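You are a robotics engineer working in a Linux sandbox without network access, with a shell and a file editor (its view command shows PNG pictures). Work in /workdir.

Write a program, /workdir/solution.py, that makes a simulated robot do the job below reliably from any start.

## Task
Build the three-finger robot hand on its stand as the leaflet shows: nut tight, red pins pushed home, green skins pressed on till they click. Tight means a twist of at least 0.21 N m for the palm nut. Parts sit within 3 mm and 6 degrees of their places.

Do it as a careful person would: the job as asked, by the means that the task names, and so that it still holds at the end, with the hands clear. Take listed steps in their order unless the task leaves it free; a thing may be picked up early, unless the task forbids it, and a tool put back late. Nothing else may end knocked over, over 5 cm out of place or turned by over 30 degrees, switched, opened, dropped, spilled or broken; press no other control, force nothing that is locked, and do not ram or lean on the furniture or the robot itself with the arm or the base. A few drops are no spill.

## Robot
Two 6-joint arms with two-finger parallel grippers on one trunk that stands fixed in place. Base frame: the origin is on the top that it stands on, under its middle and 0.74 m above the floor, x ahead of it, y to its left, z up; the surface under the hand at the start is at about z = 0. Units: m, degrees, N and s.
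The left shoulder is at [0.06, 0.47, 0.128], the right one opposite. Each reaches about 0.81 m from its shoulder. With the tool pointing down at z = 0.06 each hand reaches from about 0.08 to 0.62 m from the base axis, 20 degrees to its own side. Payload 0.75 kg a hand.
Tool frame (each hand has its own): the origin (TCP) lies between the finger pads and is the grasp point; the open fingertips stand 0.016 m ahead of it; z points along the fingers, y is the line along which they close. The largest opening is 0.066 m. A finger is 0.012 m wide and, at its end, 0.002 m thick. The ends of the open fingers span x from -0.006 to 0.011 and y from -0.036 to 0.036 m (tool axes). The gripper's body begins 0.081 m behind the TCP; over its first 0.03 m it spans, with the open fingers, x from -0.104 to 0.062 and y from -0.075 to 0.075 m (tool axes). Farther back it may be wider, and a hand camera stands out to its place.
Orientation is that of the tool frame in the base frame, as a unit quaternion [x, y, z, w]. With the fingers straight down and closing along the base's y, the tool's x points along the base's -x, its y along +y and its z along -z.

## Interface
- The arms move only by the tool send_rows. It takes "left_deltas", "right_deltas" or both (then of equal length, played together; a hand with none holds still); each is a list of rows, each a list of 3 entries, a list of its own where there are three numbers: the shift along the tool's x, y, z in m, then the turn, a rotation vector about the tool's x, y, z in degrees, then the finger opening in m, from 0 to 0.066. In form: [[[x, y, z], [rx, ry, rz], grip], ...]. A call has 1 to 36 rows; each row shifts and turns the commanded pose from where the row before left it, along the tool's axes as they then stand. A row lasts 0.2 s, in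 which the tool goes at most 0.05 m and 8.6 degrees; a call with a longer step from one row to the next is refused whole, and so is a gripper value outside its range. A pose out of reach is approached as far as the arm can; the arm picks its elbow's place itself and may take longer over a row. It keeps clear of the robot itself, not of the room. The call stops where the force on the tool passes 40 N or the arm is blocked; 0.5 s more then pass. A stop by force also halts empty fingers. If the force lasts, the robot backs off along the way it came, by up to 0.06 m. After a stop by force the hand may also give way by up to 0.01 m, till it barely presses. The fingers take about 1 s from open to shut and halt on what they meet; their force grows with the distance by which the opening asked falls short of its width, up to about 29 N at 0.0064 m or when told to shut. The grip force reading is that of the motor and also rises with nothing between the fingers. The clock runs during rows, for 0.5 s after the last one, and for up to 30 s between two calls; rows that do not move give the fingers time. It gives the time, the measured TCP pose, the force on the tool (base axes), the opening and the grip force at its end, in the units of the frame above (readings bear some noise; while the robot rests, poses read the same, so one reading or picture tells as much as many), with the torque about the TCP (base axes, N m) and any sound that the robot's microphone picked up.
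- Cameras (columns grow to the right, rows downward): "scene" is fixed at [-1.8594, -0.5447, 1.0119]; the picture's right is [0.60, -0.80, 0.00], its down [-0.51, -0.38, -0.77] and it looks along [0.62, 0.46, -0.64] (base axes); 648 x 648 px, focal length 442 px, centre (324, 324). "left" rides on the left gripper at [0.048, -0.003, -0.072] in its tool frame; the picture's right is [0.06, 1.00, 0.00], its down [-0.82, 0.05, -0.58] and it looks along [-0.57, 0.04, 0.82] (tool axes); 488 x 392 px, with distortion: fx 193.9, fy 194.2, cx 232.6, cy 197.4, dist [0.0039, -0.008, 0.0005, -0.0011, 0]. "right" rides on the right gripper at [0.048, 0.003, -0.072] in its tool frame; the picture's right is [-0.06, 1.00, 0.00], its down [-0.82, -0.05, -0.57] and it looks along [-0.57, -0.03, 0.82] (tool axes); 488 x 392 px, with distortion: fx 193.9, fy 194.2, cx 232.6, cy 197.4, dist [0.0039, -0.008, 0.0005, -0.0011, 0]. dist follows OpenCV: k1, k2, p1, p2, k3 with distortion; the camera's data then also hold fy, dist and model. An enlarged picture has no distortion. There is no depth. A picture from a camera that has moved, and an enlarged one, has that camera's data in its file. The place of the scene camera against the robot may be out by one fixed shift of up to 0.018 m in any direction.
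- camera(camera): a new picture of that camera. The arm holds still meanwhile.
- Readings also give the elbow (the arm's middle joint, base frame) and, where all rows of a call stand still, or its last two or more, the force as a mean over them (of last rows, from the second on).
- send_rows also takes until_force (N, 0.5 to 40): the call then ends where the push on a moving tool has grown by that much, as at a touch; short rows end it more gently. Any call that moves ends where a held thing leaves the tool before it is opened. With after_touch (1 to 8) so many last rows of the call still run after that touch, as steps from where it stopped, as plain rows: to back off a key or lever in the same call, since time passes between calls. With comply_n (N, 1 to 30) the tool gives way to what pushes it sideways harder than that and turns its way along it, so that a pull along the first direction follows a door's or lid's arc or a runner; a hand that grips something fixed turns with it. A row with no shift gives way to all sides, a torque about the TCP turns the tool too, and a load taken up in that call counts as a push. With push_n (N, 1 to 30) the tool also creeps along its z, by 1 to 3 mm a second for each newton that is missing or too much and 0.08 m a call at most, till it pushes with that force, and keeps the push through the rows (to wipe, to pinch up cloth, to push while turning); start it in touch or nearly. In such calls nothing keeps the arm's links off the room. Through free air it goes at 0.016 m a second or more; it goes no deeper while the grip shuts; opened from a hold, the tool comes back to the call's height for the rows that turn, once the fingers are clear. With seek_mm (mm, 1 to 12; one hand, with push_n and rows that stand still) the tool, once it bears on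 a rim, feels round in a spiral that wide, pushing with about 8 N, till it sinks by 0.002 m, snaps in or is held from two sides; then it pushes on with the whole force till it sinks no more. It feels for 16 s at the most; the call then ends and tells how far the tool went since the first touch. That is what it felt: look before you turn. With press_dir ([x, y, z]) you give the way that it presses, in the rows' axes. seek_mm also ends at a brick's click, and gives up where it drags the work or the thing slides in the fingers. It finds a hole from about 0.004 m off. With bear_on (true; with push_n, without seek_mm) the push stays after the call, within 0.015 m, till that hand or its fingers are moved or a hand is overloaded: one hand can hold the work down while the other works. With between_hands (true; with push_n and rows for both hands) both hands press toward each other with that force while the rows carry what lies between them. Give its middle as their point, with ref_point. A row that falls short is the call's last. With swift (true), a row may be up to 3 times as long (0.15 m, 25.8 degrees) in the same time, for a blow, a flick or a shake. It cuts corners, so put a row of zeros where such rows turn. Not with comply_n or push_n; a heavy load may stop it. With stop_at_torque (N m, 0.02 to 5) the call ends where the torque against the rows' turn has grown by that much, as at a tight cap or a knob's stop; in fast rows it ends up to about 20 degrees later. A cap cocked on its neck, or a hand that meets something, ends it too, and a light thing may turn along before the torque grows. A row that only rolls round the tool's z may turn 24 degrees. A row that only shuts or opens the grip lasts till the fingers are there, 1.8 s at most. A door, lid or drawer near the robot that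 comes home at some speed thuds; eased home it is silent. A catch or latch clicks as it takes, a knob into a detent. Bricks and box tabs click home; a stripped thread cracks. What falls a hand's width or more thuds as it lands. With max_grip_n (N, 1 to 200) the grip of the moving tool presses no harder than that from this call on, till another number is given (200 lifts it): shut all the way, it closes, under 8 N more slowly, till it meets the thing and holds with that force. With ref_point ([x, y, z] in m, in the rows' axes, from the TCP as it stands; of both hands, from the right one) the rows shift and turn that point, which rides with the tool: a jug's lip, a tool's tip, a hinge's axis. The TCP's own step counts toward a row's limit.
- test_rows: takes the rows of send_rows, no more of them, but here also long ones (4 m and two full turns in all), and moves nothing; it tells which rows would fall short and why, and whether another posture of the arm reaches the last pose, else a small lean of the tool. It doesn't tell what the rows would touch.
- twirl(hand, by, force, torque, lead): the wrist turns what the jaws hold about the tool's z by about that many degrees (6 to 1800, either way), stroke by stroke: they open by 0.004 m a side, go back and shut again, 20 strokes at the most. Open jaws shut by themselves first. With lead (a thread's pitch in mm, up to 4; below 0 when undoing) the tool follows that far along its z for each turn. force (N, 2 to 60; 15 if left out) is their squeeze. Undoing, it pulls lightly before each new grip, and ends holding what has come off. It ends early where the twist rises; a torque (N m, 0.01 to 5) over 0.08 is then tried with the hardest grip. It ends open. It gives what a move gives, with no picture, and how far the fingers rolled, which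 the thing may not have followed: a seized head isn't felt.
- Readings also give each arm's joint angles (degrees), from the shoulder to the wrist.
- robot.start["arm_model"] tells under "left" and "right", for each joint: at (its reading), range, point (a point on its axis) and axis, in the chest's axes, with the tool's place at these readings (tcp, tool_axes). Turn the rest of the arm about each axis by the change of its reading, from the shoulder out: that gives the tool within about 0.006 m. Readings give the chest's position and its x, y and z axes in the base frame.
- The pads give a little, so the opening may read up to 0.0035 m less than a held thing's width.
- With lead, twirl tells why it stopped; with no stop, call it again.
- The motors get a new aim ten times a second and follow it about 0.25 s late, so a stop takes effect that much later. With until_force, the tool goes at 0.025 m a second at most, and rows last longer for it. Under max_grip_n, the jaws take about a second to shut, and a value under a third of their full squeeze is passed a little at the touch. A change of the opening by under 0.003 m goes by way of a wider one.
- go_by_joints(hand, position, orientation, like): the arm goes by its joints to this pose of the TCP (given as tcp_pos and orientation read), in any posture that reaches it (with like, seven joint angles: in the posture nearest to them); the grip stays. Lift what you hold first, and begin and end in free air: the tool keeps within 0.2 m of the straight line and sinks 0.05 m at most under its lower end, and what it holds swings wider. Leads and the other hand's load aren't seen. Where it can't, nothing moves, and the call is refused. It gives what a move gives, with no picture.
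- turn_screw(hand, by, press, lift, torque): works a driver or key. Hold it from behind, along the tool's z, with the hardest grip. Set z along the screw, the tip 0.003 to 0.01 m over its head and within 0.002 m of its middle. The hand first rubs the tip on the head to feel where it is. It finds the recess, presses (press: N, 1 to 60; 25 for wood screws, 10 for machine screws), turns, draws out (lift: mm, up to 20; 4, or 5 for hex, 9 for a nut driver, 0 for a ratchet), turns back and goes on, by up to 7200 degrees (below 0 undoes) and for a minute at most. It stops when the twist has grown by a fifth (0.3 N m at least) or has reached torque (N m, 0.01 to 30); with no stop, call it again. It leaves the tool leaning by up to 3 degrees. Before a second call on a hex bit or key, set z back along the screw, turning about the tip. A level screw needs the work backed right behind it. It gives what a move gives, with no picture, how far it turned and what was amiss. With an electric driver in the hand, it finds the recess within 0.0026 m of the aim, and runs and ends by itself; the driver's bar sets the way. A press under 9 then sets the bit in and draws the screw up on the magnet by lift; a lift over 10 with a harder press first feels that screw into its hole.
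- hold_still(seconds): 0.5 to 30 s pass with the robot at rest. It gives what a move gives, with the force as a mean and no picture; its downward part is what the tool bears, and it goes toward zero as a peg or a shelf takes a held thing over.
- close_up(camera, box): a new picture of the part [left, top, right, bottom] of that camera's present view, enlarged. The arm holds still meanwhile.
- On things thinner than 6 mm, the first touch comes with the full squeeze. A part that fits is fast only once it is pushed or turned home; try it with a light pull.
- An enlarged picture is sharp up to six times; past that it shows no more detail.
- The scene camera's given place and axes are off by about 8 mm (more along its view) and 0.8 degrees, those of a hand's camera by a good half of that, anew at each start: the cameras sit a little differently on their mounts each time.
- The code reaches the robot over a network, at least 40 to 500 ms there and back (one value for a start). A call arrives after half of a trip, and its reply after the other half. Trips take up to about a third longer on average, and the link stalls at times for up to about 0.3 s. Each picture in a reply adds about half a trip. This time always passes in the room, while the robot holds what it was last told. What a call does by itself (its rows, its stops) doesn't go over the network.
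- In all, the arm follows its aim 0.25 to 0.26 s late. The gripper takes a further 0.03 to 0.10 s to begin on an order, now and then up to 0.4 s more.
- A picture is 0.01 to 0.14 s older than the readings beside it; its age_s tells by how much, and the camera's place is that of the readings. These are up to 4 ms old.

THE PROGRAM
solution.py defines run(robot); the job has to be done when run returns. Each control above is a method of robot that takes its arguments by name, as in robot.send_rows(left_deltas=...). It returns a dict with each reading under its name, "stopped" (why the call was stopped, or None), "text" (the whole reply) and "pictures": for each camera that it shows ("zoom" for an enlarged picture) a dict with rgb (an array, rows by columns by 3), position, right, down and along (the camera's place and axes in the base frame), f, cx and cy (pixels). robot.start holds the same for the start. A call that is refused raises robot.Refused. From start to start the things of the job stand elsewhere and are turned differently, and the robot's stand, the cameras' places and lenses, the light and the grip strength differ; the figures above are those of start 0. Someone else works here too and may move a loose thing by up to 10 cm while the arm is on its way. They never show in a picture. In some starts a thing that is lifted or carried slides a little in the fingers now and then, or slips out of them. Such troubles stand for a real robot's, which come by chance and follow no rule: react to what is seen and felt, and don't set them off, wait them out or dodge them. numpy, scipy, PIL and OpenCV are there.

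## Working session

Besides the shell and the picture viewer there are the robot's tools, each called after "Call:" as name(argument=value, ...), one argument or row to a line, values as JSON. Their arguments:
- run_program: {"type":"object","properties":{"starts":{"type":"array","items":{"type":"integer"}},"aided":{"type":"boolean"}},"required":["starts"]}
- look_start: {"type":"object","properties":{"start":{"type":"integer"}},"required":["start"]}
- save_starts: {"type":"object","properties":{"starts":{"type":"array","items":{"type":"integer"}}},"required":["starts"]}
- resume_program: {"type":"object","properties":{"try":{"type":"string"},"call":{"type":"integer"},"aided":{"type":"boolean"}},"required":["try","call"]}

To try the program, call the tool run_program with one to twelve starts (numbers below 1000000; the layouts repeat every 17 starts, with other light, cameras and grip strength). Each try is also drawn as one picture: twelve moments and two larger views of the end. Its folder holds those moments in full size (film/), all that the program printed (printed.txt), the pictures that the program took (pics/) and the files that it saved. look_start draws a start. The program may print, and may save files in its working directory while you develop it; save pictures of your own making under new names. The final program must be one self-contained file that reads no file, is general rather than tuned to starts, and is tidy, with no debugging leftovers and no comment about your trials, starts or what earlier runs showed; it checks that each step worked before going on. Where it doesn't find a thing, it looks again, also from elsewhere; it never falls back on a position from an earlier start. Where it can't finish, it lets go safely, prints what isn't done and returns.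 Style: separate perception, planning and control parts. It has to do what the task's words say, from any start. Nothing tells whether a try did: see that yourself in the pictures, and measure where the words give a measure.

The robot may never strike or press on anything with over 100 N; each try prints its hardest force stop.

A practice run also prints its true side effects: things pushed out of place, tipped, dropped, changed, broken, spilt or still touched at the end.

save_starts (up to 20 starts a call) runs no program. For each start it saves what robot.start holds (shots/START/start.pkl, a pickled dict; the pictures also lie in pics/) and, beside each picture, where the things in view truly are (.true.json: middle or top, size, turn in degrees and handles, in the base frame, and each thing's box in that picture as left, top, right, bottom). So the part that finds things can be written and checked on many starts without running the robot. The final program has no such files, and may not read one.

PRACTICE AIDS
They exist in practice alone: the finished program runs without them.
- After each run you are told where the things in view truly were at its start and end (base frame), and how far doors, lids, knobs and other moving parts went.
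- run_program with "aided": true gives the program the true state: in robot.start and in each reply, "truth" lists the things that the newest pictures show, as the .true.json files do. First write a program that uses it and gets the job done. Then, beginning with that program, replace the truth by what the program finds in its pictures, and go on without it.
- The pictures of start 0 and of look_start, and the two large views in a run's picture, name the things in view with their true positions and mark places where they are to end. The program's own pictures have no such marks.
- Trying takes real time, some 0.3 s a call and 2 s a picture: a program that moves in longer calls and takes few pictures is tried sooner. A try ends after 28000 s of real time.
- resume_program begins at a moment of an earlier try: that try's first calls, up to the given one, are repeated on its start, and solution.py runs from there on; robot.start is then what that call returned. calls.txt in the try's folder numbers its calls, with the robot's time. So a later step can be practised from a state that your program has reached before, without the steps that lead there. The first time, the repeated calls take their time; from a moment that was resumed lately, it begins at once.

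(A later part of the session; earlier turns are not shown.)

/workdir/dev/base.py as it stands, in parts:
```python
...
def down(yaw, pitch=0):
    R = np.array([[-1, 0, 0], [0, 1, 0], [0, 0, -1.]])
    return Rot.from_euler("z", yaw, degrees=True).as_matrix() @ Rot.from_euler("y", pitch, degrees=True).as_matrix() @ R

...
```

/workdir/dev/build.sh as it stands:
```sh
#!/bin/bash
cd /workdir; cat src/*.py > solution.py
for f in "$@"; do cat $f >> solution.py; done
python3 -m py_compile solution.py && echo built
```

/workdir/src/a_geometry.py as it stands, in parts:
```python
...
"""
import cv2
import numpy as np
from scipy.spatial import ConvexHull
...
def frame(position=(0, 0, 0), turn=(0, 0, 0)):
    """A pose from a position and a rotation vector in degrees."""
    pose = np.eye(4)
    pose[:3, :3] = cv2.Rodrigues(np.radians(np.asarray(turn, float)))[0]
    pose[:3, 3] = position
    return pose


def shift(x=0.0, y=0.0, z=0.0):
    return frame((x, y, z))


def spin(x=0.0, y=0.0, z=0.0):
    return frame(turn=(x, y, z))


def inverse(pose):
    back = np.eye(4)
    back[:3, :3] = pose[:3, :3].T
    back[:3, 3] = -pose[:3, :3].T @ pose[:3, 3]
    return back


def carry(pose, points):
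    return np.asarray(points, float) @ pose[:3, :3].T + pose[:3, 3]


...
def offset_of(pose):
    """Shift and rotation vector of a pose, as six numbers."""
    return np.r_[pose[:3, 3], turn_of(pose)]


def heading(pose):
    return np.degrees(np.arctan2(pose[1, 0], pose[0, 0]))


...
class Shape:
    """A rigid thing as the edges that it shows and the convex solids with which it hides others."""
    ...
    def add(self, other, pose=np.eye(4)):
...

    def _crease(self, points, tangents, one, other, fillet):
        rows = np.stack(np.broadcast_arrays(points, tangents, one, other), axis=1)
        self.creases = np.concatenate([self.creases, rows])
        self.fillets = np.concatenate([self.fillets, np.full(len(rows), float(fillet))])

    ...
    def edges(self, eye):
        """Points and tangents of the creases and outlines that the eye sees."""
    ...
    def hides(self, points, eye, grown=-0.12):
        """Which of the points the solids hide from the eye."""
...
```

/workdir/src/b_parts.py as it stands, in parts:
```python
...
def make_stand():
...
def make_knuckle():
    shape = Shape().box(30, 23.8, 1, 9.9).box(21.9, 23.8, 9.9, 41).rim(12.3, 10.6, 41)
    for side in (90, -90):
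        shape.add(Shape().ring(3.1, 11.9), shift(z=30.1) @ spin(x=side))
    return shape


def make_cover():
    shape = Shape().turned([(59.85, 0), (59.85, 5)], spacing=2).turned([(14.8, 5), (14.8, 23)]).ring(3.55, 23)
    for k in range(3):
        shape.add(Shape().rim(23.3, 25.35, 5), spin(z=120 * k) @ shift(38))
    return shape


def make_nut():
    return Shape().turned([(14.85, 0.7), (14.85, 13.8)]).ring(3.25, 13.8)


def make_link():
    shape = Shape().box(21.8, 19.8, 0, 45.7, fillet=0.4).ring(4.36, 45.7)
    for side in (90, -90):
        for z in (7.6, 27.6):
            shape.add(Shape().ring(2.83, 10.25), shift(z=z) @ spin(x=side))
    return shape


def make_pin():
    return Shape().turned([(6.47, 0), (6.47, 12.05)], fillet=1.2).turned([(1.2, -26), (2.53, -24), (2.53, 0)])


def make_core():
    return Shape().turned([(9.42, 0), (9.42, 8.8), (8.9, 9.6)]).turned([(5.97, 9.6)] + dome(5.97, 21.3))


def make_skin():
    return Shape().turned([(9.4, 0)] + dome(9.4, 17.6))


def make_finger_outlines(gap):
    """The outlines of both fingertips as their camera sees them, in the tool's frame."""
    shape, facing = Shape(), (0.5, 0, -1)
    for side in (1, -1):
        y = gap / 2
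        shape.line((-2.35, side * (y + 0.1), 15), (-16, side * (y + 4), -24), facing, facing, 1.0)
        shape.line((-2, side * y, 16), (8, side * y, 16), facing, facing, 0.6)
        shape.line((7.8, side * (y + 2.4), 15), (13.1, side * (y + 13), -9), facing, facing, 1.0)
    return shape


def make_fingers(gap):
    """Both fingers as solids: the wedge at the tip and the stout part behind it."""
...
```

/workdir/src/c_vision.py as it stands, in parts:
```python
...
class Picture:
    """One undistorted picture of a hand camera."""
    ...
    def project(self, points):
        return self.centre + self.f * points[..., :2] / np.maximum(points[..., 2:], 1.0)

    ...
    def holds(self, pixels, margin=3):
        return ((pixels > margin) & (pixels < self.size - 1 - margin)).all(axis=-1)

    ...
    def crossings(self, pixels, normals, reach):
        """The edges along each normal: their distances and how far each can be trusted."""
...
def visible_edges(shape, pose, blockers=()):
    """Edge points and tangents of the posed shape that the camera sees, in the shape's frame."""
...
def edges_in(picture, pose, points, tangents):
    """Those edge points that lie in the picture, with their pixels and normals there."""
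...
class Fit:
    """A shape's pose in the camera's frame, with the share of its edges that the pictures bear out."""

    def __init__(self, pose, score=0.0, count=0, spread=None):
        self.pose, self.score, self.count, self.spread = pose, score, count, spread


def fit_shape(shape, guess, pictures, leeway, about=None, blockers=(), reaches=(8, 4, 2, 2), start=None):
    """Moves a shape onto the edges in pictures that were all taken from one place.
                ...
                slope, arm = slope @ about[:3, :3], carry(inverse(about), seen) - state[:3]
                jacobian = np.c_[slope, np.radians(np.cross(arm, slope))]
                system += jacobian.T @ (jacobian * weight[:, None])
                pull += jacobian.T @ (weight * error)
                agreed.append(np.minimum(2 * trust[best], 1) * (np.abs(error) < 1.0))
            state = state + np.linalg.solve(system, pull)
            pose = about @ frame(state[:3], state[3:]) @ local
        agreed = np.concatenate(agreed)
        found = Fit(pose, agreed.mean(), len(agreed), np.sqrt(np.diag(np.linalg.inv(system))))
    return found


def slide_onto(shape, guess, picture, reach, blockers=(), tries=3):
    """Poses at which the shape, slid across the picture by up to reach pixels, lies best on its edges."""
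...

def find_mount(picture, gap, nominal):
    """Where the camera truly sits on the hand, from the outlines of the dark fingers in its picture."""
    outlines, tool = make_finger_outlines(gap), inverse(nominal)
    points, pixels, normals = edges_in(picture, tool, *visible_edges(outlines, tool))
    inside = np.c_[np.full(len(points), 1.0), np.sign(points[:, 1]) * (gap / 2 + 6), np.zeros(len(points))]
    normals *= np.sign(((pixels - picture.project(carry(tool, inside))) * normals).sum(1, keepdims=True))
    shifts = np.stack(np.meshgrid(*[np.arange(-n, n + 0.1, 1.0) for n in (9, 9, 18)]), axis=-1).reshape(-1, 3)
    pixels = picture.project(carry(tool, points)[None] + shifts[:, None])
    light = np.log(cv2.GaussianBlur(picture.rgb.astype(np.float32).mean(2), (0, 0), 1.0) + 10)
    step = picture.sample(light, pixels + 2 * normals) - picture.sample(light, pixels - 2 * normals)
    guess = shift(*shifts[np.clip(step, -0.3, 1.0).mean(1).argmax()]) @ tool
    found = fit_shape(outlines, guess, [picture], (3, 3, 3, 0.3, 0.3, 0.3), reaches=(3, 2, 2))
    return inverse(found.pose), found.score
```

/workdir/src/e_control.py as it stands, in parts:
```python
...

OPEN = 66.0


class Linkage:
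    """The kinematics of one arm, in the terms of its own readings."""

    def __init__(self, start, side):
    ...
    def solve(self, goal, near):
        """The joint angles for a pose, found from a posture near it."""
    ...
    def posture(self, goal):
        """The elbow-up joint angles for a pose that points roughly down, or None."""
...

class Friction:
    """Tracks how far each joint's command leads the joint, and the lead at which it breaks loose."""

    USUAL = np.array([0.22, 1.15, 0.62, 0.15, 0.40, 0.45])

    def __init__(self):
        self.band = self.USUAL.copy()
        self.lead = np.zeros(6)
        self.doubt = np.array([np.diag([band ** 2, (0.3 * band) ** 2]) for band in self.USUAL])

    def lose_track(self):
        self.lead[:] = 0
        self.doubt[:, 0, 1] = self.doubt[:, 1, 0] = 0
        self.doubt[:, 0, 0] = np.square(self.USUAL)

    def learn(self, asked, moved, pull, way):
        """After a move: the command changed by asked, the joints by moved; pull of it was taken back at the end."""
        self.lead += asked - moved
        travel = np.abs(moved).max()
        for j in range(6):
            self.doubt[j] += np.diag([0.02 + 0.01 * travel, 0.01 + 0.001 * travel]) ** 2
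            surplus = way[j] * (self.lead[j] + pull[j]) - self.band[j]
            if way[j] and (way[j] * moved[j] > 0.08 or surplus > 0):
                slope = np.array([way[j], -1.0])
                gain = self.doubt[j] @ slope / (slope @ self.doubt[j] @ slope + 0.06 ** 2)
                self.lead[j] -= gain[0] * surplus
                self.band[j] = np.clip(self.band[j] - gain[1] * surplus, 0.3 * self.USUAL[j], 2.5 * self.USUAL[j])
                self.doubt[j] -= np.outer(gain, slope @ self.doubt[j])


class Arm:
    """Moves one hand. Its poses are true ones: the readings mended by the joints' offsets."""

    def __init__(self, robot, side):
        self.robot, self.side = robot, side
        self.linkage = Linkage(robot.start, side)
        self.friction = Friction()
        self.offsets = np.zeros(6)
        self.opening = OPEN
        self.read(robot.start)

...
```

```bash
cd /workdir
python3 - <<'E'
s=open('src/b_parts.py').read()
s=s.replace('''def make_finger_outlines''','''def make_knuckle_kit():
    return Shape().box(220, 220, 0, 7, spacing=4)


def make_finger_kit():
    shape = Shape().box(200, 220, 0, 7, spacing=4)
    for x in (-62, 0, 62):
        shape.add(Shape().box(20.3, 18.4, 7, 29.6), shift(x, 80)).add(Shape().box(16.3, 16.3, 7, 17.6), shift(x, -32))
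    return shape


def make_finger_outlines''')
s+='''

@dataclass
class Kind:
    """What is known of one sort of part, in its own frame."""
    name: str
    shape: Shape
    turns: tuple        # the turns about z that leave it alike; none for a round part
    width: float        # between the fingers
    tips: float         # where the fingertips grip it
    foot: float         # its lowest point
    top: float
    plunge: float       # the way from the first touch to its seat


KNUCKLE = Kind("knuckle", make_knuckle(), (0, 180), 23.8, 27, 0, 41, 10)
COVER = Kind("cover", make_cover(), (0, 120, 240), 29.6, 13, 0, 23, 33)
NUT = Kind("nut", make_nut(), (), 29.7, 5, 0, 14, 10)
LINK = Kind("link", make_link(), (0, 180), 19.8, 33, -21, 45.7, 21)
PIN = Kind("pin", make_pin(), (), 12.9, 0, -26, 12, 26)
CORE = Kind("core", make_core(), (), 18.8, 3.5, -9, 27.3, 9)
SKIN = Kind("skin", make_skin(), (), 18.8, 7, 0, 27, 17)


@dataclass
class Part:
    """One part with its place in the kit and its seat on the stand."""
    kind: Kind
    slot: np.ndarray
    seat: np.ndarray


def leaflet():
    """The parts in the order of their assembly, for the knuckle kit and for the finger kit."""
    fingers = [spin(z=120 * k) @ shift(38) for k in range(3)]
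    columns = (-62, 0, 62)
    palm = [Part(KNUCKLE, shift(x, -62, 7), finger @ shift(z=40)) for x, finger in zip((-66, 0, 66), fingers)]
    palm += [Part(COVER, shift(-38, 38.2, 7) @ spin(z=90), shift(z=50)), Part(NUT, shift(68, 55, 7), shift(z=73))]
    digits = [Part(kind, shift(x) @ slot, finger @ seat) for kind, slot, seat in (
        (LINK, shift(0, 80, 29.7), shift(z=81)),
        (PIN, shift(0, 16, 13.75) @ spin(x=90), shift(0, 11.9, 70.1) @ spin(x=-90)),
        (CORE, shift(0, -32, 17.7), shift(z=126.7)),
        (SKIN, shift(0, -76.1, 7.45), shift(z=136.3))) for x, finger in zip(columns, fingers)]
    return palm, digits
'''
open('src/b_parts.py','w').write(s)
s=open('src/a_geometry.py').read()
s=s.replace("import cv2\n","from dataclasses import dataclass\n\nimport cv2\n",1)
s=s.replace('''    def _crease(''','''    def corners(self):
        return np.concatenate([self.creases[:, 0], self.rounds[:, 0]])

    def _crease(''')
open('src/a_geometry.py','w').write(s)

s=open('src/c_vision.py').read()
s=s.replace('''    def __init__(self, pose, score=0.0, count=0, spread=None):
        self.pose, self.score, self.count, self.spread = pose, score, count, spread''','''    def __init__(self, pose, score=0.0, count=0, doubt=None):
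        self.pose, self.score, self.count, self.doubt = pose, score, count, doubt''')
s=s.replace("np.sqrt(np.diag(np.linalg.inv(system)))","np.linalg.inv(system)")
s=s.replace('''def find_mount''','''def edge_maps(picture, slack):
    """For eight directions, how near each pixel lies to an edge that runs across that direction."""
    dx, dy = (cv2.Sobel(picture.tones, cv2.CV_32F, *order, scale=0.125) for order in ((1, 0), (0, 1)))
    xx, xy, yy = (dx * dx).sum(2), (dx * dy).sum(2), (dy * dy).sum(2)
    direction = 0.5 * np.arctan2(2 * xy, xx - yy)
    strength = np.clip((np.sqrt(xx + yy) / picture.grain - 1.0) / 4, 0, 1)
    disc = cv2.getStructuringElement(cv2.MORPH_ELLIPSE, (2 * slack - 1, 2 * slack - 1))
    maps = []
    for angle in np.arange(8) * np.pi / 8:
        aligned = strength * np.clip((np.cos(2 * (direction - angle)) - 0.6) / 0.25, 0, 1)
        near = cv2.GaussianBlur(cv2.dilate(aligned.astype(np.float32), disc), (0, 0), 0.6 * slack)
        maps.append(np.pad(near - 0.7 * cv2.blur(near, (12 * slack + 1,) * 2), 1))
    return np.array(maps)


def scan_for(shape, poses, camera, picture, reach, blockers=(), slack=3, tries=5):
    """The best places for a shape that rests in one of these poses, slid over the bench by up to reach."""
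    maps, back, found = edge_maps(picture, slack), inverse(camera), []
    step = slack * carry(back, poses[0][:3, 3])[2] / picture.f
    line = np.arange(-int(reach / step), int(reach / step) + 1) * step
    slides = np.stack(np.meshgrid(line, line, [0.0]), axis=-1).reshape(-1, 3)
    free = np.ones(maps.shape[1:], bool)
    for other, other_pose in blockers:
        pixels = np.stack(np.meshgrid(*[np.arange(0, n, 4) for n in picture.size]), axis=-1)
        rays = carry(inverse(other_pose), 400 * picture.rays(pixels).reshape(-1, 3))
        hidden = other.hides(rays, inverse(other_pose)[:3, 3], grown=1.0).reshape(pixels.shape[:2])
        free &= cv2.resize(hidden.astype(np.uint8), free.shape[::-1]) == 0
    maps = maps * free
    for pose in poses:
        points, tangents = shape.edges(inverse(back @ pose)[:3, 3])
        every = max(1, len(points) // 250)
        seen, tangents = carry(back @ pose, points[::every]), tangents[::every] @ (back @ pose)[:3, :3].T
        along = picture.project(seen + 0.1 * tangents) - picture.project(seen)
        sector = np.rint(np.arctan2(-along[:, 0], along[:, 1]) * 8 / np.pi).astype(int) % 8
        moved = seen.astype(np.float32) + (slides @ back[:3, :3].T).astype(np.float32)[:, None]
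        pixels = np.clip(picture.project(moved) + 1.5, 0, picture.size + 1).astype(int)
        votes = maps[sector, pixels[..., 1], pixels[..., 0]].mean(1).reshape(len(line), -1)
        peaks = np.flatnonzero(votes >= cv2.dilate(votes, np.ones((5, 5))))
        found += [(votes.flat[peak], shift(*slides[peak]) @ pose) for peak in peaks[np.argsort(-votes.flat[peaks])[:tries]]]
    found.sort(key=lambda entry: -entry[0])
    return [pose for _, pose in found[:tries]]


def find_mount''')
open('src/c_vision.py','w').write(s)
E
cat > src/d_eye.py <<'E'


# ======================================================================================
# Perception: where the hand truly is, and where things are against it
# ======================================================================================

class Calibration:
    """A Kalman filter over the joints' offsets, the fingers' place on the wrist and one landmark's pose."""

    LANDMARK = slice(12, 18)

    def __init__(self, linkage):
        self.linkage = linkage
        self.state = np.zeros(18)
        self.doubt = np.diag(np.square([0.5, 0.7, 1.0, 2.5, 2.5, 2.5, 1.5, 1.5, 1.5, 0.6, 0.6, 0.6] + [1.0] * 6))
        self.anchor, self.joints = np.eye(4), None

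    def tool(self, joints, state=None):
        state = self.state if state is None else state
        return self.linkage.pose(joints + state[:6]) @ frame(state[6:9], state[9:12])

    def joints_for(self, goal, near=None):
        goal = goal @ inverse(frame(self.state[6:9], self.state[9:12]))
        joints = self.linkage.posture(goal) if near is None else self.linkage.solve(goal, near + self.state[:6])
        return None if joints is None else joints - self.state[:6]

    def landmark(self, state=None):
        state = self.state if state is None else state
        return self.anchor @ frame(state[12:15], state[15:18])

    def adopt(self, pose):
        """Begins with a new landmark, of which it is known only that it rests level on the bench."""
        self.anchor, self.joints = shift(*pose[:2, 3]) @ spin(z=heading(pose)), None
        self.state[self.LANDMARK] = self.doubt[self.LANDMARK] = self.doubt[:, self.LANDMARK] = 0
        self.doubt[self.LANDMARK, self.LANDMARK] = np.diag(np.square([50, 50, 1.2, 0.2, 0.2, 20]))

    def learn(self, joints, mount, fit):
        """Takes in a sighting of the landmark."""
        def misfit(state):
            return offset_of(inverse(self.landmark(state)) @ self.tool(joints, state) @ mount @ fit.pose)

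        if self.joints is not None:
            travel = np.linalg.norm(joints - self.joints)
            drift = np.array([0.1, 0.1, 0.1, 0.02, 0.02, 0.04]) * np.sqrt(0.5 + travel / 4)
            self.doubt[self.LANDMARK, self.LANDMARK] += np.diag(np.square(drift))
        self.joints, prior = joints, self.state.copy()
        noise = fit.doubt + np.diag(np.square([0.12, 0.12, 0.15, 0.06, 0.06, 0.06]))
        for _ in range(3):
            error = misfit(self.state)
            slope = np.array([misfit(self.state + 1e-3 * axis) - error for axis in np.eye(18)]).T / 1e-3
            gain = self.doubt @ slope.T @ np.linalg.inv(slope @ self.doubt @ slope.T + noise)
            self.state = prior - gain @ (error + slope @ (prior - self.state))
        self.doubt -= gain @ slope @ self.doubt
        self.doubt = (self.doubt + self.doubt.T) / 2


class Eye:
    """The camera of one hand."""

    def __init__(self, robot, arm):
        self.robot, self.arm = robot, arm
        data = robot.start["pictures"][arm.side]
        nominal = np.eye(4)
        nominal[:3, :3] = Rotation.from_matrix(np.array([data["right"], data["down"], data["along"]]).T).as_matrix()
        nominal[:3, 3] = np.array(data["position"]) * 1000
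        self.lens = Picture(data)
        self.mount, self.mount_score = find_mount(self.lens, arm.gap, inverse(arm.pose) @ nominal)

    @property
    def pose(self):
        return self.arm.pose @ self.mount

    def fingers(self):
        return make_fingers(self.arm.gap), inverse(self.mount)

    def take(self, points, margin=6.0):
        """An enlarged picture round these points of the camera's frame."""
        size = self.lens.size
        pixels = np.clip(self.lens.project(points), 0, size)
        room = margin * self.lens.f / np.median(points[:, 2])
        low, high = pixels.min(0) - room, pixels.max(0) + room
        span = size * np.clip(((high - low) / size).max(), 1 / 6, 1)
        corner = np.clip((low + high - span) / 2, 0, size - span)
        box = [int(round(value)) for value in (*corner, *(corner + span))]
        return Picture(self.robot.close_up(camera=self.arm.side, box=box)["pictures"]["zoom"])

    def search(self, shape, poses, reach, blockers=()):
        """Finds a landmark anywhere within reach of the first pose; blockers are in the camera's frame."""
        corners = np.array([(x, y, 0) for x in (-reach, reach) for y in (-reach, reach)])
        points = (carry(poses[0], shape.corners())[::20, None] + corners).reshape(-1, 3)
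        picture, back = self.take(carry(inverse(self.pose), points)), inverse(self.pose)
        fits = [fit_shape(shape, back @ pose, [picture], (20, 20, 10, 3, 3, 6), blockers=blockers, reaches=(10, 7, 5, 3, 2))
                for pose in scan_for(shape, poses, self.pose, picture, reach, blockers)]
        return max(fits, key=lambda fit: fit.score * np.sqrt(fit.count))

    def sight(self, shape, pose, leeway, blockers=(), reach=12.0):
        """Fits a shape that is expected at this pose in the camera's frame, give or take reach."""
        points = carry(pose, visible_edges(shape, pose, blockers)[0])
        points = points[self.lens.holds(self.lens.project(points))]
        if len(points) < 12:
            return Fit(pose)
        picture = self.take(points, margin=max(reach / 2, 3))
        pixels = int(reach * picture.f / np.median(points[:, 2]))
        fits = [fit_shape(shape, pose, [picture], leeway, blockers=blockers, reaches=(9, 6, 4, 2, 2), start=start)
                for start in slide_onto(shape, pose, picture, pixels, blockers)]
        return max(fits, key=lambda fit: fit.score)
E
python3 - <<'E'
s=open('/workdir/src/e_control.py').read()
s=s[:s.index('class Friction')]+'''class Friction:
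    """Tracks how far each joint's command leads the joint, and the lead at which it breaks loose."""

    USUAL = np.array([0.2, 1.1, 0.5, 0.15, 0.3, 0.35])
    SCATTER = np.array([0.1, 0.2, 0.2, 0.15, 0.15, 0.2])

    def __init__(self):
        self.band = self.USUAL.copy()
        self.lead = np.zeros(6)
        self.doubt = np.array([np.diag([band ** 2, (0.25 * band) ** 2]) for band in self.USUAL])

    def lose_track(self):
        self.lead[:] = 0
        self.doubt[:, 0, 1] = self.doubt[:, 1, 0] = 0
        self.doubt[:, 0, 0] = np.square(self.USUAL)

    def learn(self, travel, pull, way):
        """After a free move in which these joints were pulled along and then eased by pull."""
        for j in range(6):
            self.doubt[j] += np.diag([0.01 + 0.006 * travel, 0.002 + 0.0005 * travel]) ** 2
            if way[j]:
                surplus = way[j] * (self.lead[j] + pull[j]) - self.band[j]
                slope = np.array([way[j], -1.0])
                gain = self.doubt[j] @ slope / (slope @ self.doubt[j] @ slope + self.SCATTER[j] ** 2)
                self.lead[j] -= gain[0] * surplus
                self.band[j] = np.clip(self.band[j] - gain[1] * surplus, 0.4 * self.USUAL[j], 2.0 * self.USUAL[j])
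                self.doubt[j] -= np.outer(gain, slope @ self.doubt[j])


class Arm:
    """Moves one hand. Its poses are true ones: the readings mended by the calibration."""

    def __init__(self, robot, side):
        self.robot, self.side = robot, side
        self.linkage = Linkage(robot.start, side)
        self.calibration = Calibration(self.linkage)
        self.friction = Friction()
        self.read(robot.start)
        self.opening = min(self.gap, OPEN)

    def read(self, reply):
        self.reply = reply
        pose = np.eye(4)
        pose[:3, :3] = Rotation.from_quat(reply[self.side + "_orientation"]).as_matrix()
        pose[:3, 3] = np.array(reply[self.side + "_tcp_pos"]) * 1000
        rough = np.array(reply[self.side + "_joint angles"])[self.linkage.used]
        exact = self.linkage.solve(pose, rough)
        self.joints = rough if exact is None else exact
        self.gap = reply[self.side + "_finger_gap"] * 1000
        self.force = np.array(reply[self.side + "_force"])
        return reply

    @property
    def pose(self):
        return self.calibration.tool(self.joints)

    def send(self, commands, **options):
        """Plays commanded postures, a row each, from the command that stands."""
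        before, standing = self.joints, self.joints + self.friction.lead
        poses = [self.linkage.pose(joints) for joints in [standing] + list(commands)]
        steps = [offset_of(inverse(one) @ other).round(5) for one, other in zip(poses, poses[1:])]
        rows = [[(step[:3] / 1000).tolist(), step[3:].tolist(), self.opening / 1000] for step in steps]
        for first in range(0, len(rows), 36):
            reply = self.read(self.robot.send_rows(**{self.side + "_deltas": rows[first:first + 36]}, **options))
            if reply["stopped"]:
                self.friction.lose_track()
                return False
        self.friction.lead = commands[-1] - self.joints
        return True

    def wait(self, rows=2, **options):
        return self.send([self.joints + self.friction.lead] * rows, **options)

    def grip(self, opening, **options):
        self.opening = float(np.clip(opening, 0, OPEN))
        return self.wait(1, **options)

    def play(self, path, free=True, ease=True, **options):
        """Follows postures with the command leading by the friction; with ease it ends with the joints slack."""
        band, before = self.friction.band, self.joints
        last, way, commands = before, np.zeros(6), []
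        for joints in path:
            moving = np.abs(joints - last) > 0.06
            way, last = np.where(moving, np.sign(joints - last), way), np.where(moving, joints, last)
            commands.append(joints + way * band)
        went = self.send(commands + commands[-1:] * 2 + [path[-1]] * ease, **options)
        if went and free:
            moved = self.joints - before
            slid = (np.abs(moved) > 0.3) | (way * (path[-1] - self.joints) > 0.3)
            self.friction.learn(np.abs(moved).max(), way * band * ease, way * slid)
        return went

    def path_through(self, poses, speed):
        """Postures, a row each, along straight lines through these poses."""
        path, joints, pose = [], self.joints, self.pose
        for goal in poses:
            step = offset_of(inverse(pose) @ goal)
            count = int(max(np.linalg.norm(step[:3]) / (0.2 * speed), np.linalg.norm(step[3:]) / 6)) + 1
            for share in np.arange(1, count + 1) / count:
                joints = self.calibration.joints_for(pose @ frame(share * step[:3], share * step[3:]), joints)
                if self.linkage.room(joints) < 1:
                    raise Trouble("a pose is out of the arm's reach")
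                path.append(joints)
            pose = goal
        return path

    def move(self, *poses, speed=80.0, **options):
        return self.play(self.path_through(poses, speed), **options)

    def settle(self, goal, point, within, tries=4):
        """Nudges the hand till this point of it is level with its goal to within that much across the tool."""
        for _ in range(tries):
            miss = carry(inverse(goal) @ self.pose, point) - point
            if np.hypot(*miss[:2]) < within and abs(miss[2]) < 1.5:
                return True
            self.move(goal)
        return False

    def travel(self, goal, height):
        """Goes to a distant pose, at this height at least and round the mast."""
        end = self.calibration.joints_for(goal)
        if self.linkage.room(end) < 1:
            raise Trouble("a pose is out of the arm's reach")
        path = []
        for position, share in route(self.pose, goal, height, np.abs(end - self.joints)[3:].max()):
            joints = self.joints + share * (end - self.joints)
            pose = self.calibration.tool(joints)
            pose[:3, 3] = position
            path.append(self.calibration.joints_for(pose, joints))
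        return self.play(path)
'''
s=s.replace("OPEN = 66.0\n",'OPEN = 66.0\n\n\nclass Trouble(Exception):\n    """A step did not work."""\n')
open('/workdir/src/e_control.py','w').write(s)
E
cat > src/d_plan.py <<'E'


# ======================================================================================
# Planning: grasps and ways
# ======================================================================================

TIPS = 16.0             # from the tool's origin to the fingertips
PAD = 3.0               # the middle of a fingertip, along the tool's x
MAST = 30.0             # the radius of the robot's mast
BODY = np.array([(62, 30, -81), (62, -30, -81), (25, 75, -81), (25, -75, -81), (-25, 75, -81), (-25, -75, -81),
                 (-104, 35, -81), (-104, -35, -81), (-104, 0, -81), (62, 0, -81), (0, 75, -81), (0, -75, -81),
                 (-65, 55, -81), (-65, -55, -81)], float)


def pointing_down(x, y, z, yaw):
    return shift(x, y, z) @ spin(z=yaw) @ spin(y=180)


def mast_room(tool):
    """How far the gripper's body stays from the mast."""
    return np.linalg.norm(carry(tool, BODY)[:, :2], axis=1).min() - MAST


def route(start, goal, height, roll):
    """Positions of the tool, a row each, and the share of its turn: up, round the mast and down."""
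    ends = np.array([start[:3, 3], goal[:3, 3]])
    radii, angles = np.linalg.norm(ends[:, :2], axis=1), np.arctan2(ends[:, 1], ends[:, 0])
    wide = roll > 30 or abs(angles[1] - angles[0]) > 0.6
    swing = np.maximum(radii, 165 if wide else 0)
    heights = np.maximum(ends[:, 2], height)
    stops = np.array([(radii[0], angles[0], ends[0, 2], 0), (radii[0], angles[0], heights[0], 0),
                      (swing[0], angles[0], heights[0], 0), (swing[1], angles[1], heights[1], 1),
                      (radii[1], angles[1], heights[1], 1), (radii[1], angles[1], ends[1, 2], 1)])
    rows = []
    for one, other in zip(stops, stops[1:]):
        change = np.abs(other - one)
        length = np.linalg.norm(change[:3] * (1, swing.max(), 1))
        count = int(np.ceil(max(length / 22, change[3] * roll / 5.5) - 1e-6))
        shares = np.arange(1, count + 1) / max(count, 1)
        for radius, angle, z, share in one + (shares - np.sin(2 * np.pi * shares) / 20)[:, None] * (other - one):
            rows.append(((radius * np.cos(angle), radius * np.sin(angle), z), share))
    return rows or [(ends[1], 1.0)]
E
cat > dev/devtools.py <<'E'


# ---- dev only ----
import pickle, time
np.set_printoptions(precision=2, suppress=True, linewidth=200)
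def log(*a):
    with open("log.txt", "a") as f: print(*a, file=f)
_n = [0]
def snapshot(pic, items, blockers=(), name=""):
    im = cv2.resize(pic.rgb, None, fx=1.5, fy=1.5, interpolation=cv2.INTER_CUBIC)
    for shape, pose in items:
        pts, px, nr = edges_in(pic, pose, *visible_edges(shape, pose, blockers))
        if not len(pts): continue
        d, t = pic.crossings(px, nr, 2)
        ok = ((np.abs(d) < 1) & (t > 0.25)).any(1)
        for (u, v), o in zip((px + 0.5) * 1.5 - 0.5, ok):
            cv2.circle(im, (int(round(u * 16)), int(round(v * 16))), 12, (0, 255, 0) if o else (255, 0, 255), -1, cv2.LINE_AA, 4)
    im = np.ascontiguousarray(im[::-1, ::-1, ::-1])
    _n[0] += 1
    cv2.putText(im, "%d %s" % (_n[0], name), (4, 18), 0, 0.6, (0, 255, 255), 2)
    cv2.imwrite("v%03d.jpg" % _n[0], im)
    return _n[0]
_take, _sight, _search, _send = Eye.take, Eye.sight, Eye.search, Arm.send
def take(self, *a, **k):
    self.last = _take(self, *a, **k); return self.last
def sight(self, shape, pose, leeway, blockers=(), **k):
    self.last = None
    fit = _sight(self, shape, pose, leeway, blockers, **k)
    if self.last is not None:
        n = snapshot(self.last, [(shape, fit.pose)], blockers, "%.2f" % fit.score)
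        pickle.dump((self.last.rgb, self.last.f, self.last.centre, shape, pose, leeway, blockers, k, fit.pose, self.pose), open("s%03d.pkl" % n, "wb"))
        log("  sight v%03d x%.1f score %.2f n %d" % (n, self.last.f / 194, fit.score, fit.count), "off", offset_of(inverse(pose) @ fit.pose), "sd", np.sqrt(np.diag(fit.doubt)) if fit.doubt is not None else None)
    return fit
def search(self, shape, poses, reach, blockers=(), **k):
    t = time.process_time()
    fit = _search(self, shape, poses, reach, blockers, **k)
    n = snapshot(self.last, [(shape, fit.pose)], blockers, "search %.2f" % fit.score)
    pickle.dump((self.last.rgb, self.last.f, self.last.centre, shape, poses, reach, blockers, k, fit.pose, self.pose), open("s%03d.pkl" % n, "wb"))
    log("  search v%03d score %.2f n %d" % (n, fit.score, fit.count), offset_of(self.pose @ fit.pose), "%.1fs" % (time.process_time() - t))
    return fit
def send(self, commands, **k):
    went = _send(self, commands, **k)
    r = self.reply
    extra = [l for l in r["text"].split("\n") if not l.startswith(("left", "right", "chest", "clock", "truth"))]
    log("    t%.0f %s rows %d at" % (r["clock"], self.side[0], len(commands)), self.pose[:3, 3], "lead", self.friction.lead, "F", self.force, "gap %.1f" % self.gap, k or "", r["stopped"] or "", " ".join(extra)[:300])
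    return went
Eye.take, Eye.sight, Eye.search, Arm.send = take, sight, search, send
E
cat > dev/exp.py <<'E'

def whole(base, items):
    shape = Shape().add(base)
    for other, pose in items: shape.add(other, pose)
    return shape
def run(robot):
    palm, digits = leaflet()
    for side, parts, base, centre in (("left", palm, make_knuckle_kit(), (115, 210)), ("right", digits, make_finger_kit(), (122, -268))):
        arm = Arm(robot, side); eye = Eye(robot, arm); cal = arm.calibration
        kit = whole(base, [(p.kind.shape, p.slot) for p in parts])
        for shape, c, yaws in ((kit, centre, range(-115, -64, 6)), (make_stand(), (175, -38), range(-60, 60, 8))):
            arm.travel(pointing_down(c[0] + 5, c[1], 300, 0), 250)
            fit = eye.search(shape, [shift(*c) @ spin(z=a) for a in yaws], 90, [eye.fingers()])
            cal.adopt(eye.pose @ fit.pose); cal.learn(arm.joints, eye.mount, fit)
            log(side, "landmark", offset_of(cal.landmark()), cal.state[:12])
            for dx, z, yaw in ((10, 200, 50 if side == "right" else -50), (10, 140, -40 if side == "right" else 40), (-20, 120, 0)):
                L = cal.landmark()
                arm.travel(pointing_down(max(L[0, 3] + dx, 130), L[1, 3], z, yaw), 120)
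                fit = eye.sight(shape, inverse(eye.pose) @ cal.landmark(), (8, 8, 8, 3, 3, 3), [eye.fingers()])
                cal.learn(arm.joints, eye.mount, fit)
                log(side, "landmark", offset_of(cal.landmark()), cal.state[:12])
        arm.travel(pointing_down(250, 380 if side == "left" else -380, 250, 0), 250)
E
dev/build.sh dev/devtools.py dev/exp.py
```

```text
built
```

Call:
run_program(
  starts=[3,6],
  aided=true,
)

```text
start 3: the program crashed; ended at 6 s after 2 calls; force stops 0; side effects: none; picture: runs/012_start3/film.png
truly, at the start (base frame, m): palm stand middle [0.14, -0.01, 0.042], turned -101.0 degrees; palm cover middle [0.155, 0.242, 0.019], turned -94.0 degrees; knuckle middle [0.057, 0.276, 0.028], turned -94.0 degrees; finger link middle [0.206, -0.204, 0.042], turned -90.0 degrees; knuckle middle [0.052, 0.211, 0.028], turned -94.0 degrees; finger link middle [0.206, -0.266, 0.042], turned -90.0 degrees; knuckle middle [0.048, 0.145, 0.028], turned -94.0 degrees; finger link middle [0.206, -0.328, 0.042], turned -90.0 degrees; fingertip skin middle [0.05, -0.203, 0.02], turned -90.0 degrees; fingertip skin middle [0.05, -0.265, 0.02], turned -90.0 degrees; fingertip skin middle [0.05, -0.327, 0.02], turned -90.0 degrees; backdrop cloth middle [0.324, 0.408, 0.02], its own corners [[0.223, 0.483, 0.005], [0.269, 0.387, 0.001], [0.374, 0.317, 0.001], [0.364, 0.528, 0.001]], 28% lying open; finger kit board middle [0.126, -0.266, 0.015], turned -90.0 degrees; robot hand leaflet middle [0.444, -0.072, 0.133], turned -73.0 degrees; knuckle kit board middle [0.114, 0.206, 0.008], turned -94.0 degrees
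truly, at the end (base frame, m): palm stand middle [0.14, -0.01, 0.042], turned -101.0 degrees; palm cover middle [0.155, 0.242, 0.019], turned -94.0 degrees; knuckle middle [0.057, 0.276, 0.028], turned -94.0 degrees; finger link middle [0.206, -0.204, 0.042], turned -90.0 degrees; knuckle middle [0.052, 0.211, 0.028], turned -94.0 degrees; finger link middle [0.206, -0.266, 0.042], turned -90.0 degrees; knuckle middle [0.048, 0.145, 0.028], turned -94.0 degrees; finger link middle [0.206, -0.328, 0.042], turned -90.0 degrees; palm nut middle [0.165, 0.135, 0.014], turned -94.0 degrees; fingertip skin middle [0.05, -0.203, 0.02], turned -90.0 degrees; fingertip skin middle [0.05, -0.265, 0.02], turned -90.0 degrees; fingertip skin middle [0.05, -0.327, 0.02], turned -90.0 degrees; knuckle kit board middle [0.114, 0.206, 0.008], turned -94.0 degrees; finger kit board middle [0.126, -0.266, 0.015], turned -90.0 degrees; robot hand leaflet middle [0.444, -0.072, 0.133], turned -73.0 degrees; backdrop cloth middle [0.324, 0.408, 0.02], its own corners [[0.223, 0.483, 0.005], [0.269, 0.387, 0.001], [0.374, 0.317, 0.001], [0.364, 0.528, 0.001]], 28% lying open
Traceback (most recent call last):
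  File "solution.py", line 962, in run
    fit = eye.search(shape, [shift(*c) @ spin(z=a) for a in yaws], 90, [eye.fingers()])
  File "solution.py", line 940, in search
    pickle.dump((self.last.rgb, self.last.f, self.last.centre, shape, poses, reach, blockers, k, fit.pose, self.pose), open("s%03d.pkl" % n, "wb"))
    ~~~~~~~~~~~^^^^^^^^^^^^^^^^^^^^^^^^^^^^^^^^^^^^^^^^^^^^^^^^^^^^^^^^^^^^^^^^^^^^^^^^^^^^^^^^^^^^^^^^^^^^^^^^^^^^^^^^^^^^^^^^^^^^^^^^^^^^^^^^^^^^
_pickle.PicklingError: Can't pickle <class '<run_path>.Shape'>: import of module '<run_path>' failed

start 6: the program crashed; ended at 6 s after 2 calls; force stops 0; side effects: none; picture: runs/012_start6/film.png
truly, at the start (base frame, m): palm stand middle [0.144, -0.024, 0.042], turned -89.0 degrees; palm cover middle [0.116, 0.269, 0.019], turned -76.0 degrees; knuckle middle [0.012, 0.273, 0.028], turned -76.0 degrees; finger link middle [0.229, -0.215, 0.042], turned -90.0 degrees; hinge pin middle [0.172, -0.215, 0.014], turned -90.0 degrees; knuckle middle [0.027, 0.209, 0.028], turned -76.0 degrees; finger link middle [0.229, -0.277, 0.042], turned -90.0 degrees; hinge pin middle [0.172, -0.277, 0.014], turned -90.0 degrees; knuckle middle [0.043, 0.145, 0.028], turned -76.0 degrees; finger link middle [0.228, -0.339, 0.042], turned -90.0 degrees; hinge pin middle [0.171, -0.339, 0.014], turned -90.0 degrees; backdrop cloth middle [0.324, 0.408, 0.02], its own corners [[0.223, 0.483, 0.005], [0.269, 0.387, 0.001], [0.374, 0.317, 0.001], [0.364, 0.528, 0.001]], 28% lying open; finger kit board middle [0.149, -0.277, 0.015], turned -90.0 degrees; robot hand leaflet middle [0.473, -0.041, 0.133], turned -98.0 degrees
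truly, at the end (base frame, m): palm stand middle [0.144, -0.024, 0.042], turned -89.0 degrees; palm cover middle [0.116, 0.269, 0.019], turned -76.0 degrees; knuckle middle [0.012, 0.273, 0.028], turned -76.0 degrees; finger link middle [0.229, -0.215, 0.042], turned -90.0 degrees; hinge pin middle [0.172, -0.215, 0.014], turned -90.0 degrees; knuckle middle [0.027, 0.209, 0.028], turned -76.0 degrees; finger link middle [0.229, -0.277, 0.042], turned -90.0 degrees; hinge pin middle [0.172, -0.277, 0.014], turned -90.0 degrees; knuckle middle [0.043, 0.145, 0.028], turned -76.0 degrees; finger link middle [0.228, -0.339, 0.042], turned -90.0 degrees; hinge pin middle [0.171, -0.339, 0.014], turned -90.0 degrees; palm nut middle [0.157, 0.17, 0.014], turned -76.0 degrees; knuckle kit board middle [0.088, 0.223, 0.008], turned -76.0 degrees; finger kit board middle [0.149, -0.277, 0.015], turned -90.0 degrees; robot hand leaflet middle [0.473, -0.041, 0.133], turned -98.0 degrees; backdrop cloth middle [0.324, 0.408, 0.02], its own corners [[0.223, 0.483, 0.005], [0.269, 0.387, 0.001], [0.374, 0.317, 0.001], [0.364, 0.528, 0.001]], 28% lying open
Traceback (most recent call last):
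  File "solution.py", line 962, in run
    fit = eye.search(shape, [shift(*c) @ spin(z=a) for a in yaws], 90, [eye.fingers()])
  File "solution.py", line 940, in search
    pickle.dump((self.last.rgb, self.last.f, self.last.centre, shape, poses, reach, blockers, k, fit.pose, self.pose), open("s%03d.pkl" % n, "wb"))
    ~~~~~~~~~~~^^^^^^^^^^^^^^^^^^^^^^^^^^^^^^^^^^^^^^^^^^^^^^^^^^^^^^^^^^^^^^^^^^^^^^^^^^^^^^^^^^^^^^^^^^^^^^^^^^^^^^^^^^^^^^^^^^^^^^^^^^^^^^^^^^^^
_pickle.PicklingError: Can't pickle <class '<run_path>.Shape'>: import of module '<run_path>' failed
```

```bash
cd /workdir && for d in $(ls -d runs/* | tail -2); do echo $d; cat $d/log.txt | cut -c1-220; done
```

```text
runs/012_start3
    t6 l rows 23 at [117.9 209.7 294.9] lead [-0.99 -0.49 -0.56  0.73 -0.09 -0.83] F [ 0.9 -1.8 -0.4] gap 66.0   
runs/012_start6
    t5 l rows 21 at [120.2 206.9 294.1] lead [-0.66 -1.13 -0.13  0.76  0.01 -0.38] F [ 1.4 -3.4 -0.1] gap 66.0   
```

```bash
cd /workdir && python3 - <<'E'
s=open('dev/devtools.py').read()
s=s.replace("self.last.centre, shape, pose, leeway, blockers, k,","self.last.centre, vars(shape), pose, leeway, [(vars(b), p) for b, p in blockers], k,")
s=s.replace("self.last.centre, shape, poses, reach, blockers, k,","self.last.centre, vars(shape), poses, reach, [(vars(b), p) for b, p in blockers], k,")
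open('dev/devtools.py','w').write(s)
s=open('src/e_control.py').read()
s=s.replace("""        went = self.send(commands + commands[-1:] * 2 + [path[-1]] * ease, **options)""","""        pace = np.abs(path[-1] - ([before] * 3 + list(path))[-4]).max()
        went = self.send(commands + commands[-1:] * int(np.clip(2 + pace / 1.5, 2, 7)) + [path[-1]] * ease, **options)""")
open('src/e_control.py','w').write(s)
E
cat >> dev/lib.py <<'E'

def load_sight(path):
    rgb, f, centre, shape, pose, leeway, blockers, k, fitted, cam = pickle.load(open(path, 'rb'))
    def mk(v):
        s = Shape(); s.__dict__.update(v); return s
    pic = Picture(dict(rgb=rgb, f=f, cx=centre[0] + 0.5, cy=centre[1] + 0.5))
    return pic, mk(shape), pose, leeway, [(mk(b), p) for b, p in blockers], k, fitted, cam
E
cat > dev/v.py <<'E'
#!/usr/bin/env python3
# v.py RUNPREFIX cols scale n1 n2 ... : montage of debug views -> /tmp/m.png
import sys, glob, cv2, numpy as np
d = sorted(glob.glob('/workdir/runs/' + sys.argv[1] + '*'))[0]; cols = int(sys.argv[2]); sc = float(sys.argv[3])
ns = []
for a in sys.argv[4:]:
    ns += list(range(int(a.split('-')[0]), int(a.split('-')[-1]) + 1))
ims = [cv2.imread('%s/v%03d.jpg' % (d, n)) for n in ns]
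ims = [cv2.resize(i, None, fx=sc, fy=sc, interpolation=cv2.INTER_AREA) for i in ims if i is not None]
h = max(i.shape[0] for i in ims); w = max(i.shape[1] for i in ims)
M = np.zeros((h * ((len(ims) + cols - 1) // cols), w * cols, 3), np.uint8)
for k, i in enumerate(ims): M[k // cols * h:k // cols * h + i.shape[0], k % cols * w:k % cols * w + i.shape[1]] = i
cv2.imwrite('/tmp/m.png', M)
E
chmod +x dev/v.py; dev/build.sh dev/devtools.py dev/exp.py
```

```text
built
```

Call:
run_program(
  starts=[3,6],
  aided=true,
)

```text
start 3: the program crashed; ended at 22 s after 8 calls; force stops 0; side effects: none; picture: runs/013_start3/film.png
truly, at the start (base frame, m): palm stand middle [0.14, -0.01, 0.042], turned -101.0 degrees; palm cover middle [0.155, 0.242, 0.019], turned -94.0 degrees; knuckle middle [0.057, 0.276, 0.028], turned -94.0 degrees; finger link middle [0.206, -0.204, 0.042], turned -90.0 degrees; knuckle middle [0.052, 0.211, 0.028], turned -94.0 degrees; finger link middle [0.206, -0.266, 0.042], turned -90.0 degrees; knuckle middle [0.048, 0.145, 0.028], turned -94.0 degrees; finger link middle [0.206, -0.328, 0.042], turned -90.0 degrees; fingertip skin middle [0.05, -0.203, 0.02], turned -90.0 degrees; fingertip skin middle [0.05, -0.265, 0.02], turned -90.0 degrees; fingertip skin middle [0.05, -0.327, 0.02], turned -90.0 degrees; backdrop cloth middle [0.324, 0.408, 0.02], its own corners [[0.223, 0.483, 0.005], [0.269, 0.387, 0.001], [0.374, 0.317, 0.001], [0.364, 0.528, 0.001]], 28% lying open; finger kit board middle [0.126, -0.266, 0.015], turned -90.0 degrees; robot hand leaflet middle [0.444, -0.072, 0.133], turned -73.0 degrees; knuckle kit board middle [0.114, 0.206, 0.008], turned -94.0 degrees
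truly, at the end (base frame, m): palm stand middle [0.14, -0.01, 0.042], turned -101.0 degrees; palm cover middle [0.155, 0.242, 0.019], turned -94.0 degrees; knuckle middle [0.057, 0.276, 0.028], turned -94.0 degrees; finger link middle [0.206, -0.204, 0.042], turned -90.0 degrees; knuckle middle [0.052, 0.211, 0.028], turned -94.0 degrees; finger link middle [0.206, -0.266, 0.042], turned -90.0 degrees; knuckle middle [0.048, 0.145, 0.028], turned -94.0 degrees; finger link middle [0.206, -0.328, 0.042], turned -90.0 degrees; palm nut middle [0.165, 0.135, 0.014], turned -94.0 degrees; fingertip skin middle [0.05, -0.203, 0.02], turned -90.0 degrees; fingertip skin middle [0.05, -0.265, 0.02], turned -90.0 degrees; fingertip skin middle [0.05, -0.327, 0.02], turned -90.0 degrees; knuckle kit board middle [0.114, 0.206, 0.008], turned -94.0 degrees; backdrop cloth middle [0.324, 0.408, 0.02], its own corners [[0.223, 0.483, 0.005], [0.269, 0.387, 0.001], [0.374, 0.317, 0.001], [0.364, 0.528, 0.001]], 28% lying open; finger kit board middle [0.126, -0.266, 0.015], turned -90.0 degrees; robot hand leaflet middle [0.444, -0.072, 0.133], turned -73.0 degrees
Traceback (most recent call last):
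  File "solution.py", line 962, in run
    arm.travel(pointing_down(c[0] + 5, c[1], 300, 0), 250)
    ~~~~~~~~~~^^^^^^^^^^^^^^^^^^^^^^^^^^^^^^^^^^^^^^^^^^^^
  File "solution.py", line 896, in travel
    raise Trouble("a pose is out of the arm's reach")
<run_path>.Trouble: a pose is out of the arm's reach

start 6: the program crashed; ended at 23 s after 8 calls; force stops 0; side effects: none; picture: runs/013_start6/film.png
truly, at the start (base frame, m): palm stand middle [0.144, -0.024, 0.042], turned -89.0 degrees; palm cover middle [0.116, 0.269, 0.019], turned -76.0 degrees; knuckle middle [0.012, 0.273, 0.028], turned -76.0 degrees; finger link middle [0.229, -0.215, 0.042], turned -90.0 degrees; hinge pin middle [0.172, -0.215, 0.014], turned -90.0 degrees; knuckle middle [0.027, 0.209, 0.028], turned -76.0 degrees; finger link middle [0.229, -0.277, 0.042], turned -90.0 degrees; hinge pin middle [0.172, -0.277, 0.014], turned -90.0 degrees; knuckle middle [0.043, 0.145, 0.028], turned -76.0 degrees; finger link middle [0.228, -0.339, 0.042], turned -90.0 degrees; hinge pin middle [0.171, -0.339, 0.014], turned -90.0 degrees; backdrop cloth middle [0.324, 0.408, 0.02], its own corners [[0.223, 0.483, 0.005], [0.269, 0.387, 0.001], [0.374, 0.317, 0.001], [0.364, 0.528, 0.001]], 28% lying open; finger kit board middle [0.149, -0.277, 0.015], turned -90.0 degrees; robot hand leaflet middle [0.473, -0.041, 0.133], turned -98.0 degrees
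truly, at the end (base frame, m): palm stand middle [0.144, -0.024, 0.042], turned -89.0 degrees; palm cover middle [0.116, 0.269, 0.019], turned -76.0 degrees; knuckle middle [0.012, 0.273, 0.028], turned -76.0 degrees; finger link middle [0.229, -0.215, 0.042], turned -90.0 degrees; hinge pin middle [0.172, -0.215, 0.014], turned -90.0 degrees; knuckle middle [0.027, 0.209, 0.028], turned -76.0 degrees; finger link middle [0.229, -0.277, 0.042], turned -90.0 degrees; hinge pin middle [0.172, -0.277, 0.014], turned -90.0 degrees; knuckle middle [0.043, 0.145, 0.028], turned -76.0 degrees; finger link middle [0.228, -0.339, 0.042], turned -90.0 degrees; hinge pin middle [0.171, -0.339, 0.014], turned -90.0 degrees; palm nut middle [0.157, 0.17, 0.014], turned -76.0 degrees; knuckle kit board middle [0.088, 0.223, 0.008], turned -76.0 degrees; backdrop cloth middle [0.324, 0.408, 0.02], its own corners [[0.223, 0.483, 0.005], [0.269, 0.387, 0.001], [0.374, 0.317, 0.001], [0.364, 0.528, 0.001]], 28% lying open; finger kit board middle [0.149, -0.277, 0.015], turned -90.0 degrees; robot hand leaflet middle [0.473, -0.041, 0.133], turned -98.0 degrees
Traceback (most recent call last):
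  File "solution.py", line 962, in run
    arm.travel(pointing_down(c[0] + 5, c[1], 300, 0), 250)
    ~~~~~~~~~~^^^^^^^^^^^^^^^^^^^^^^^^^^^^^^^^^^^^^^^^^^^^
  File "solution.py", line 896, in travel
    raise Trouble("a pose is out of the arm's reach")
<run_path>.Trouble: a pose is out of the arm's reach
```

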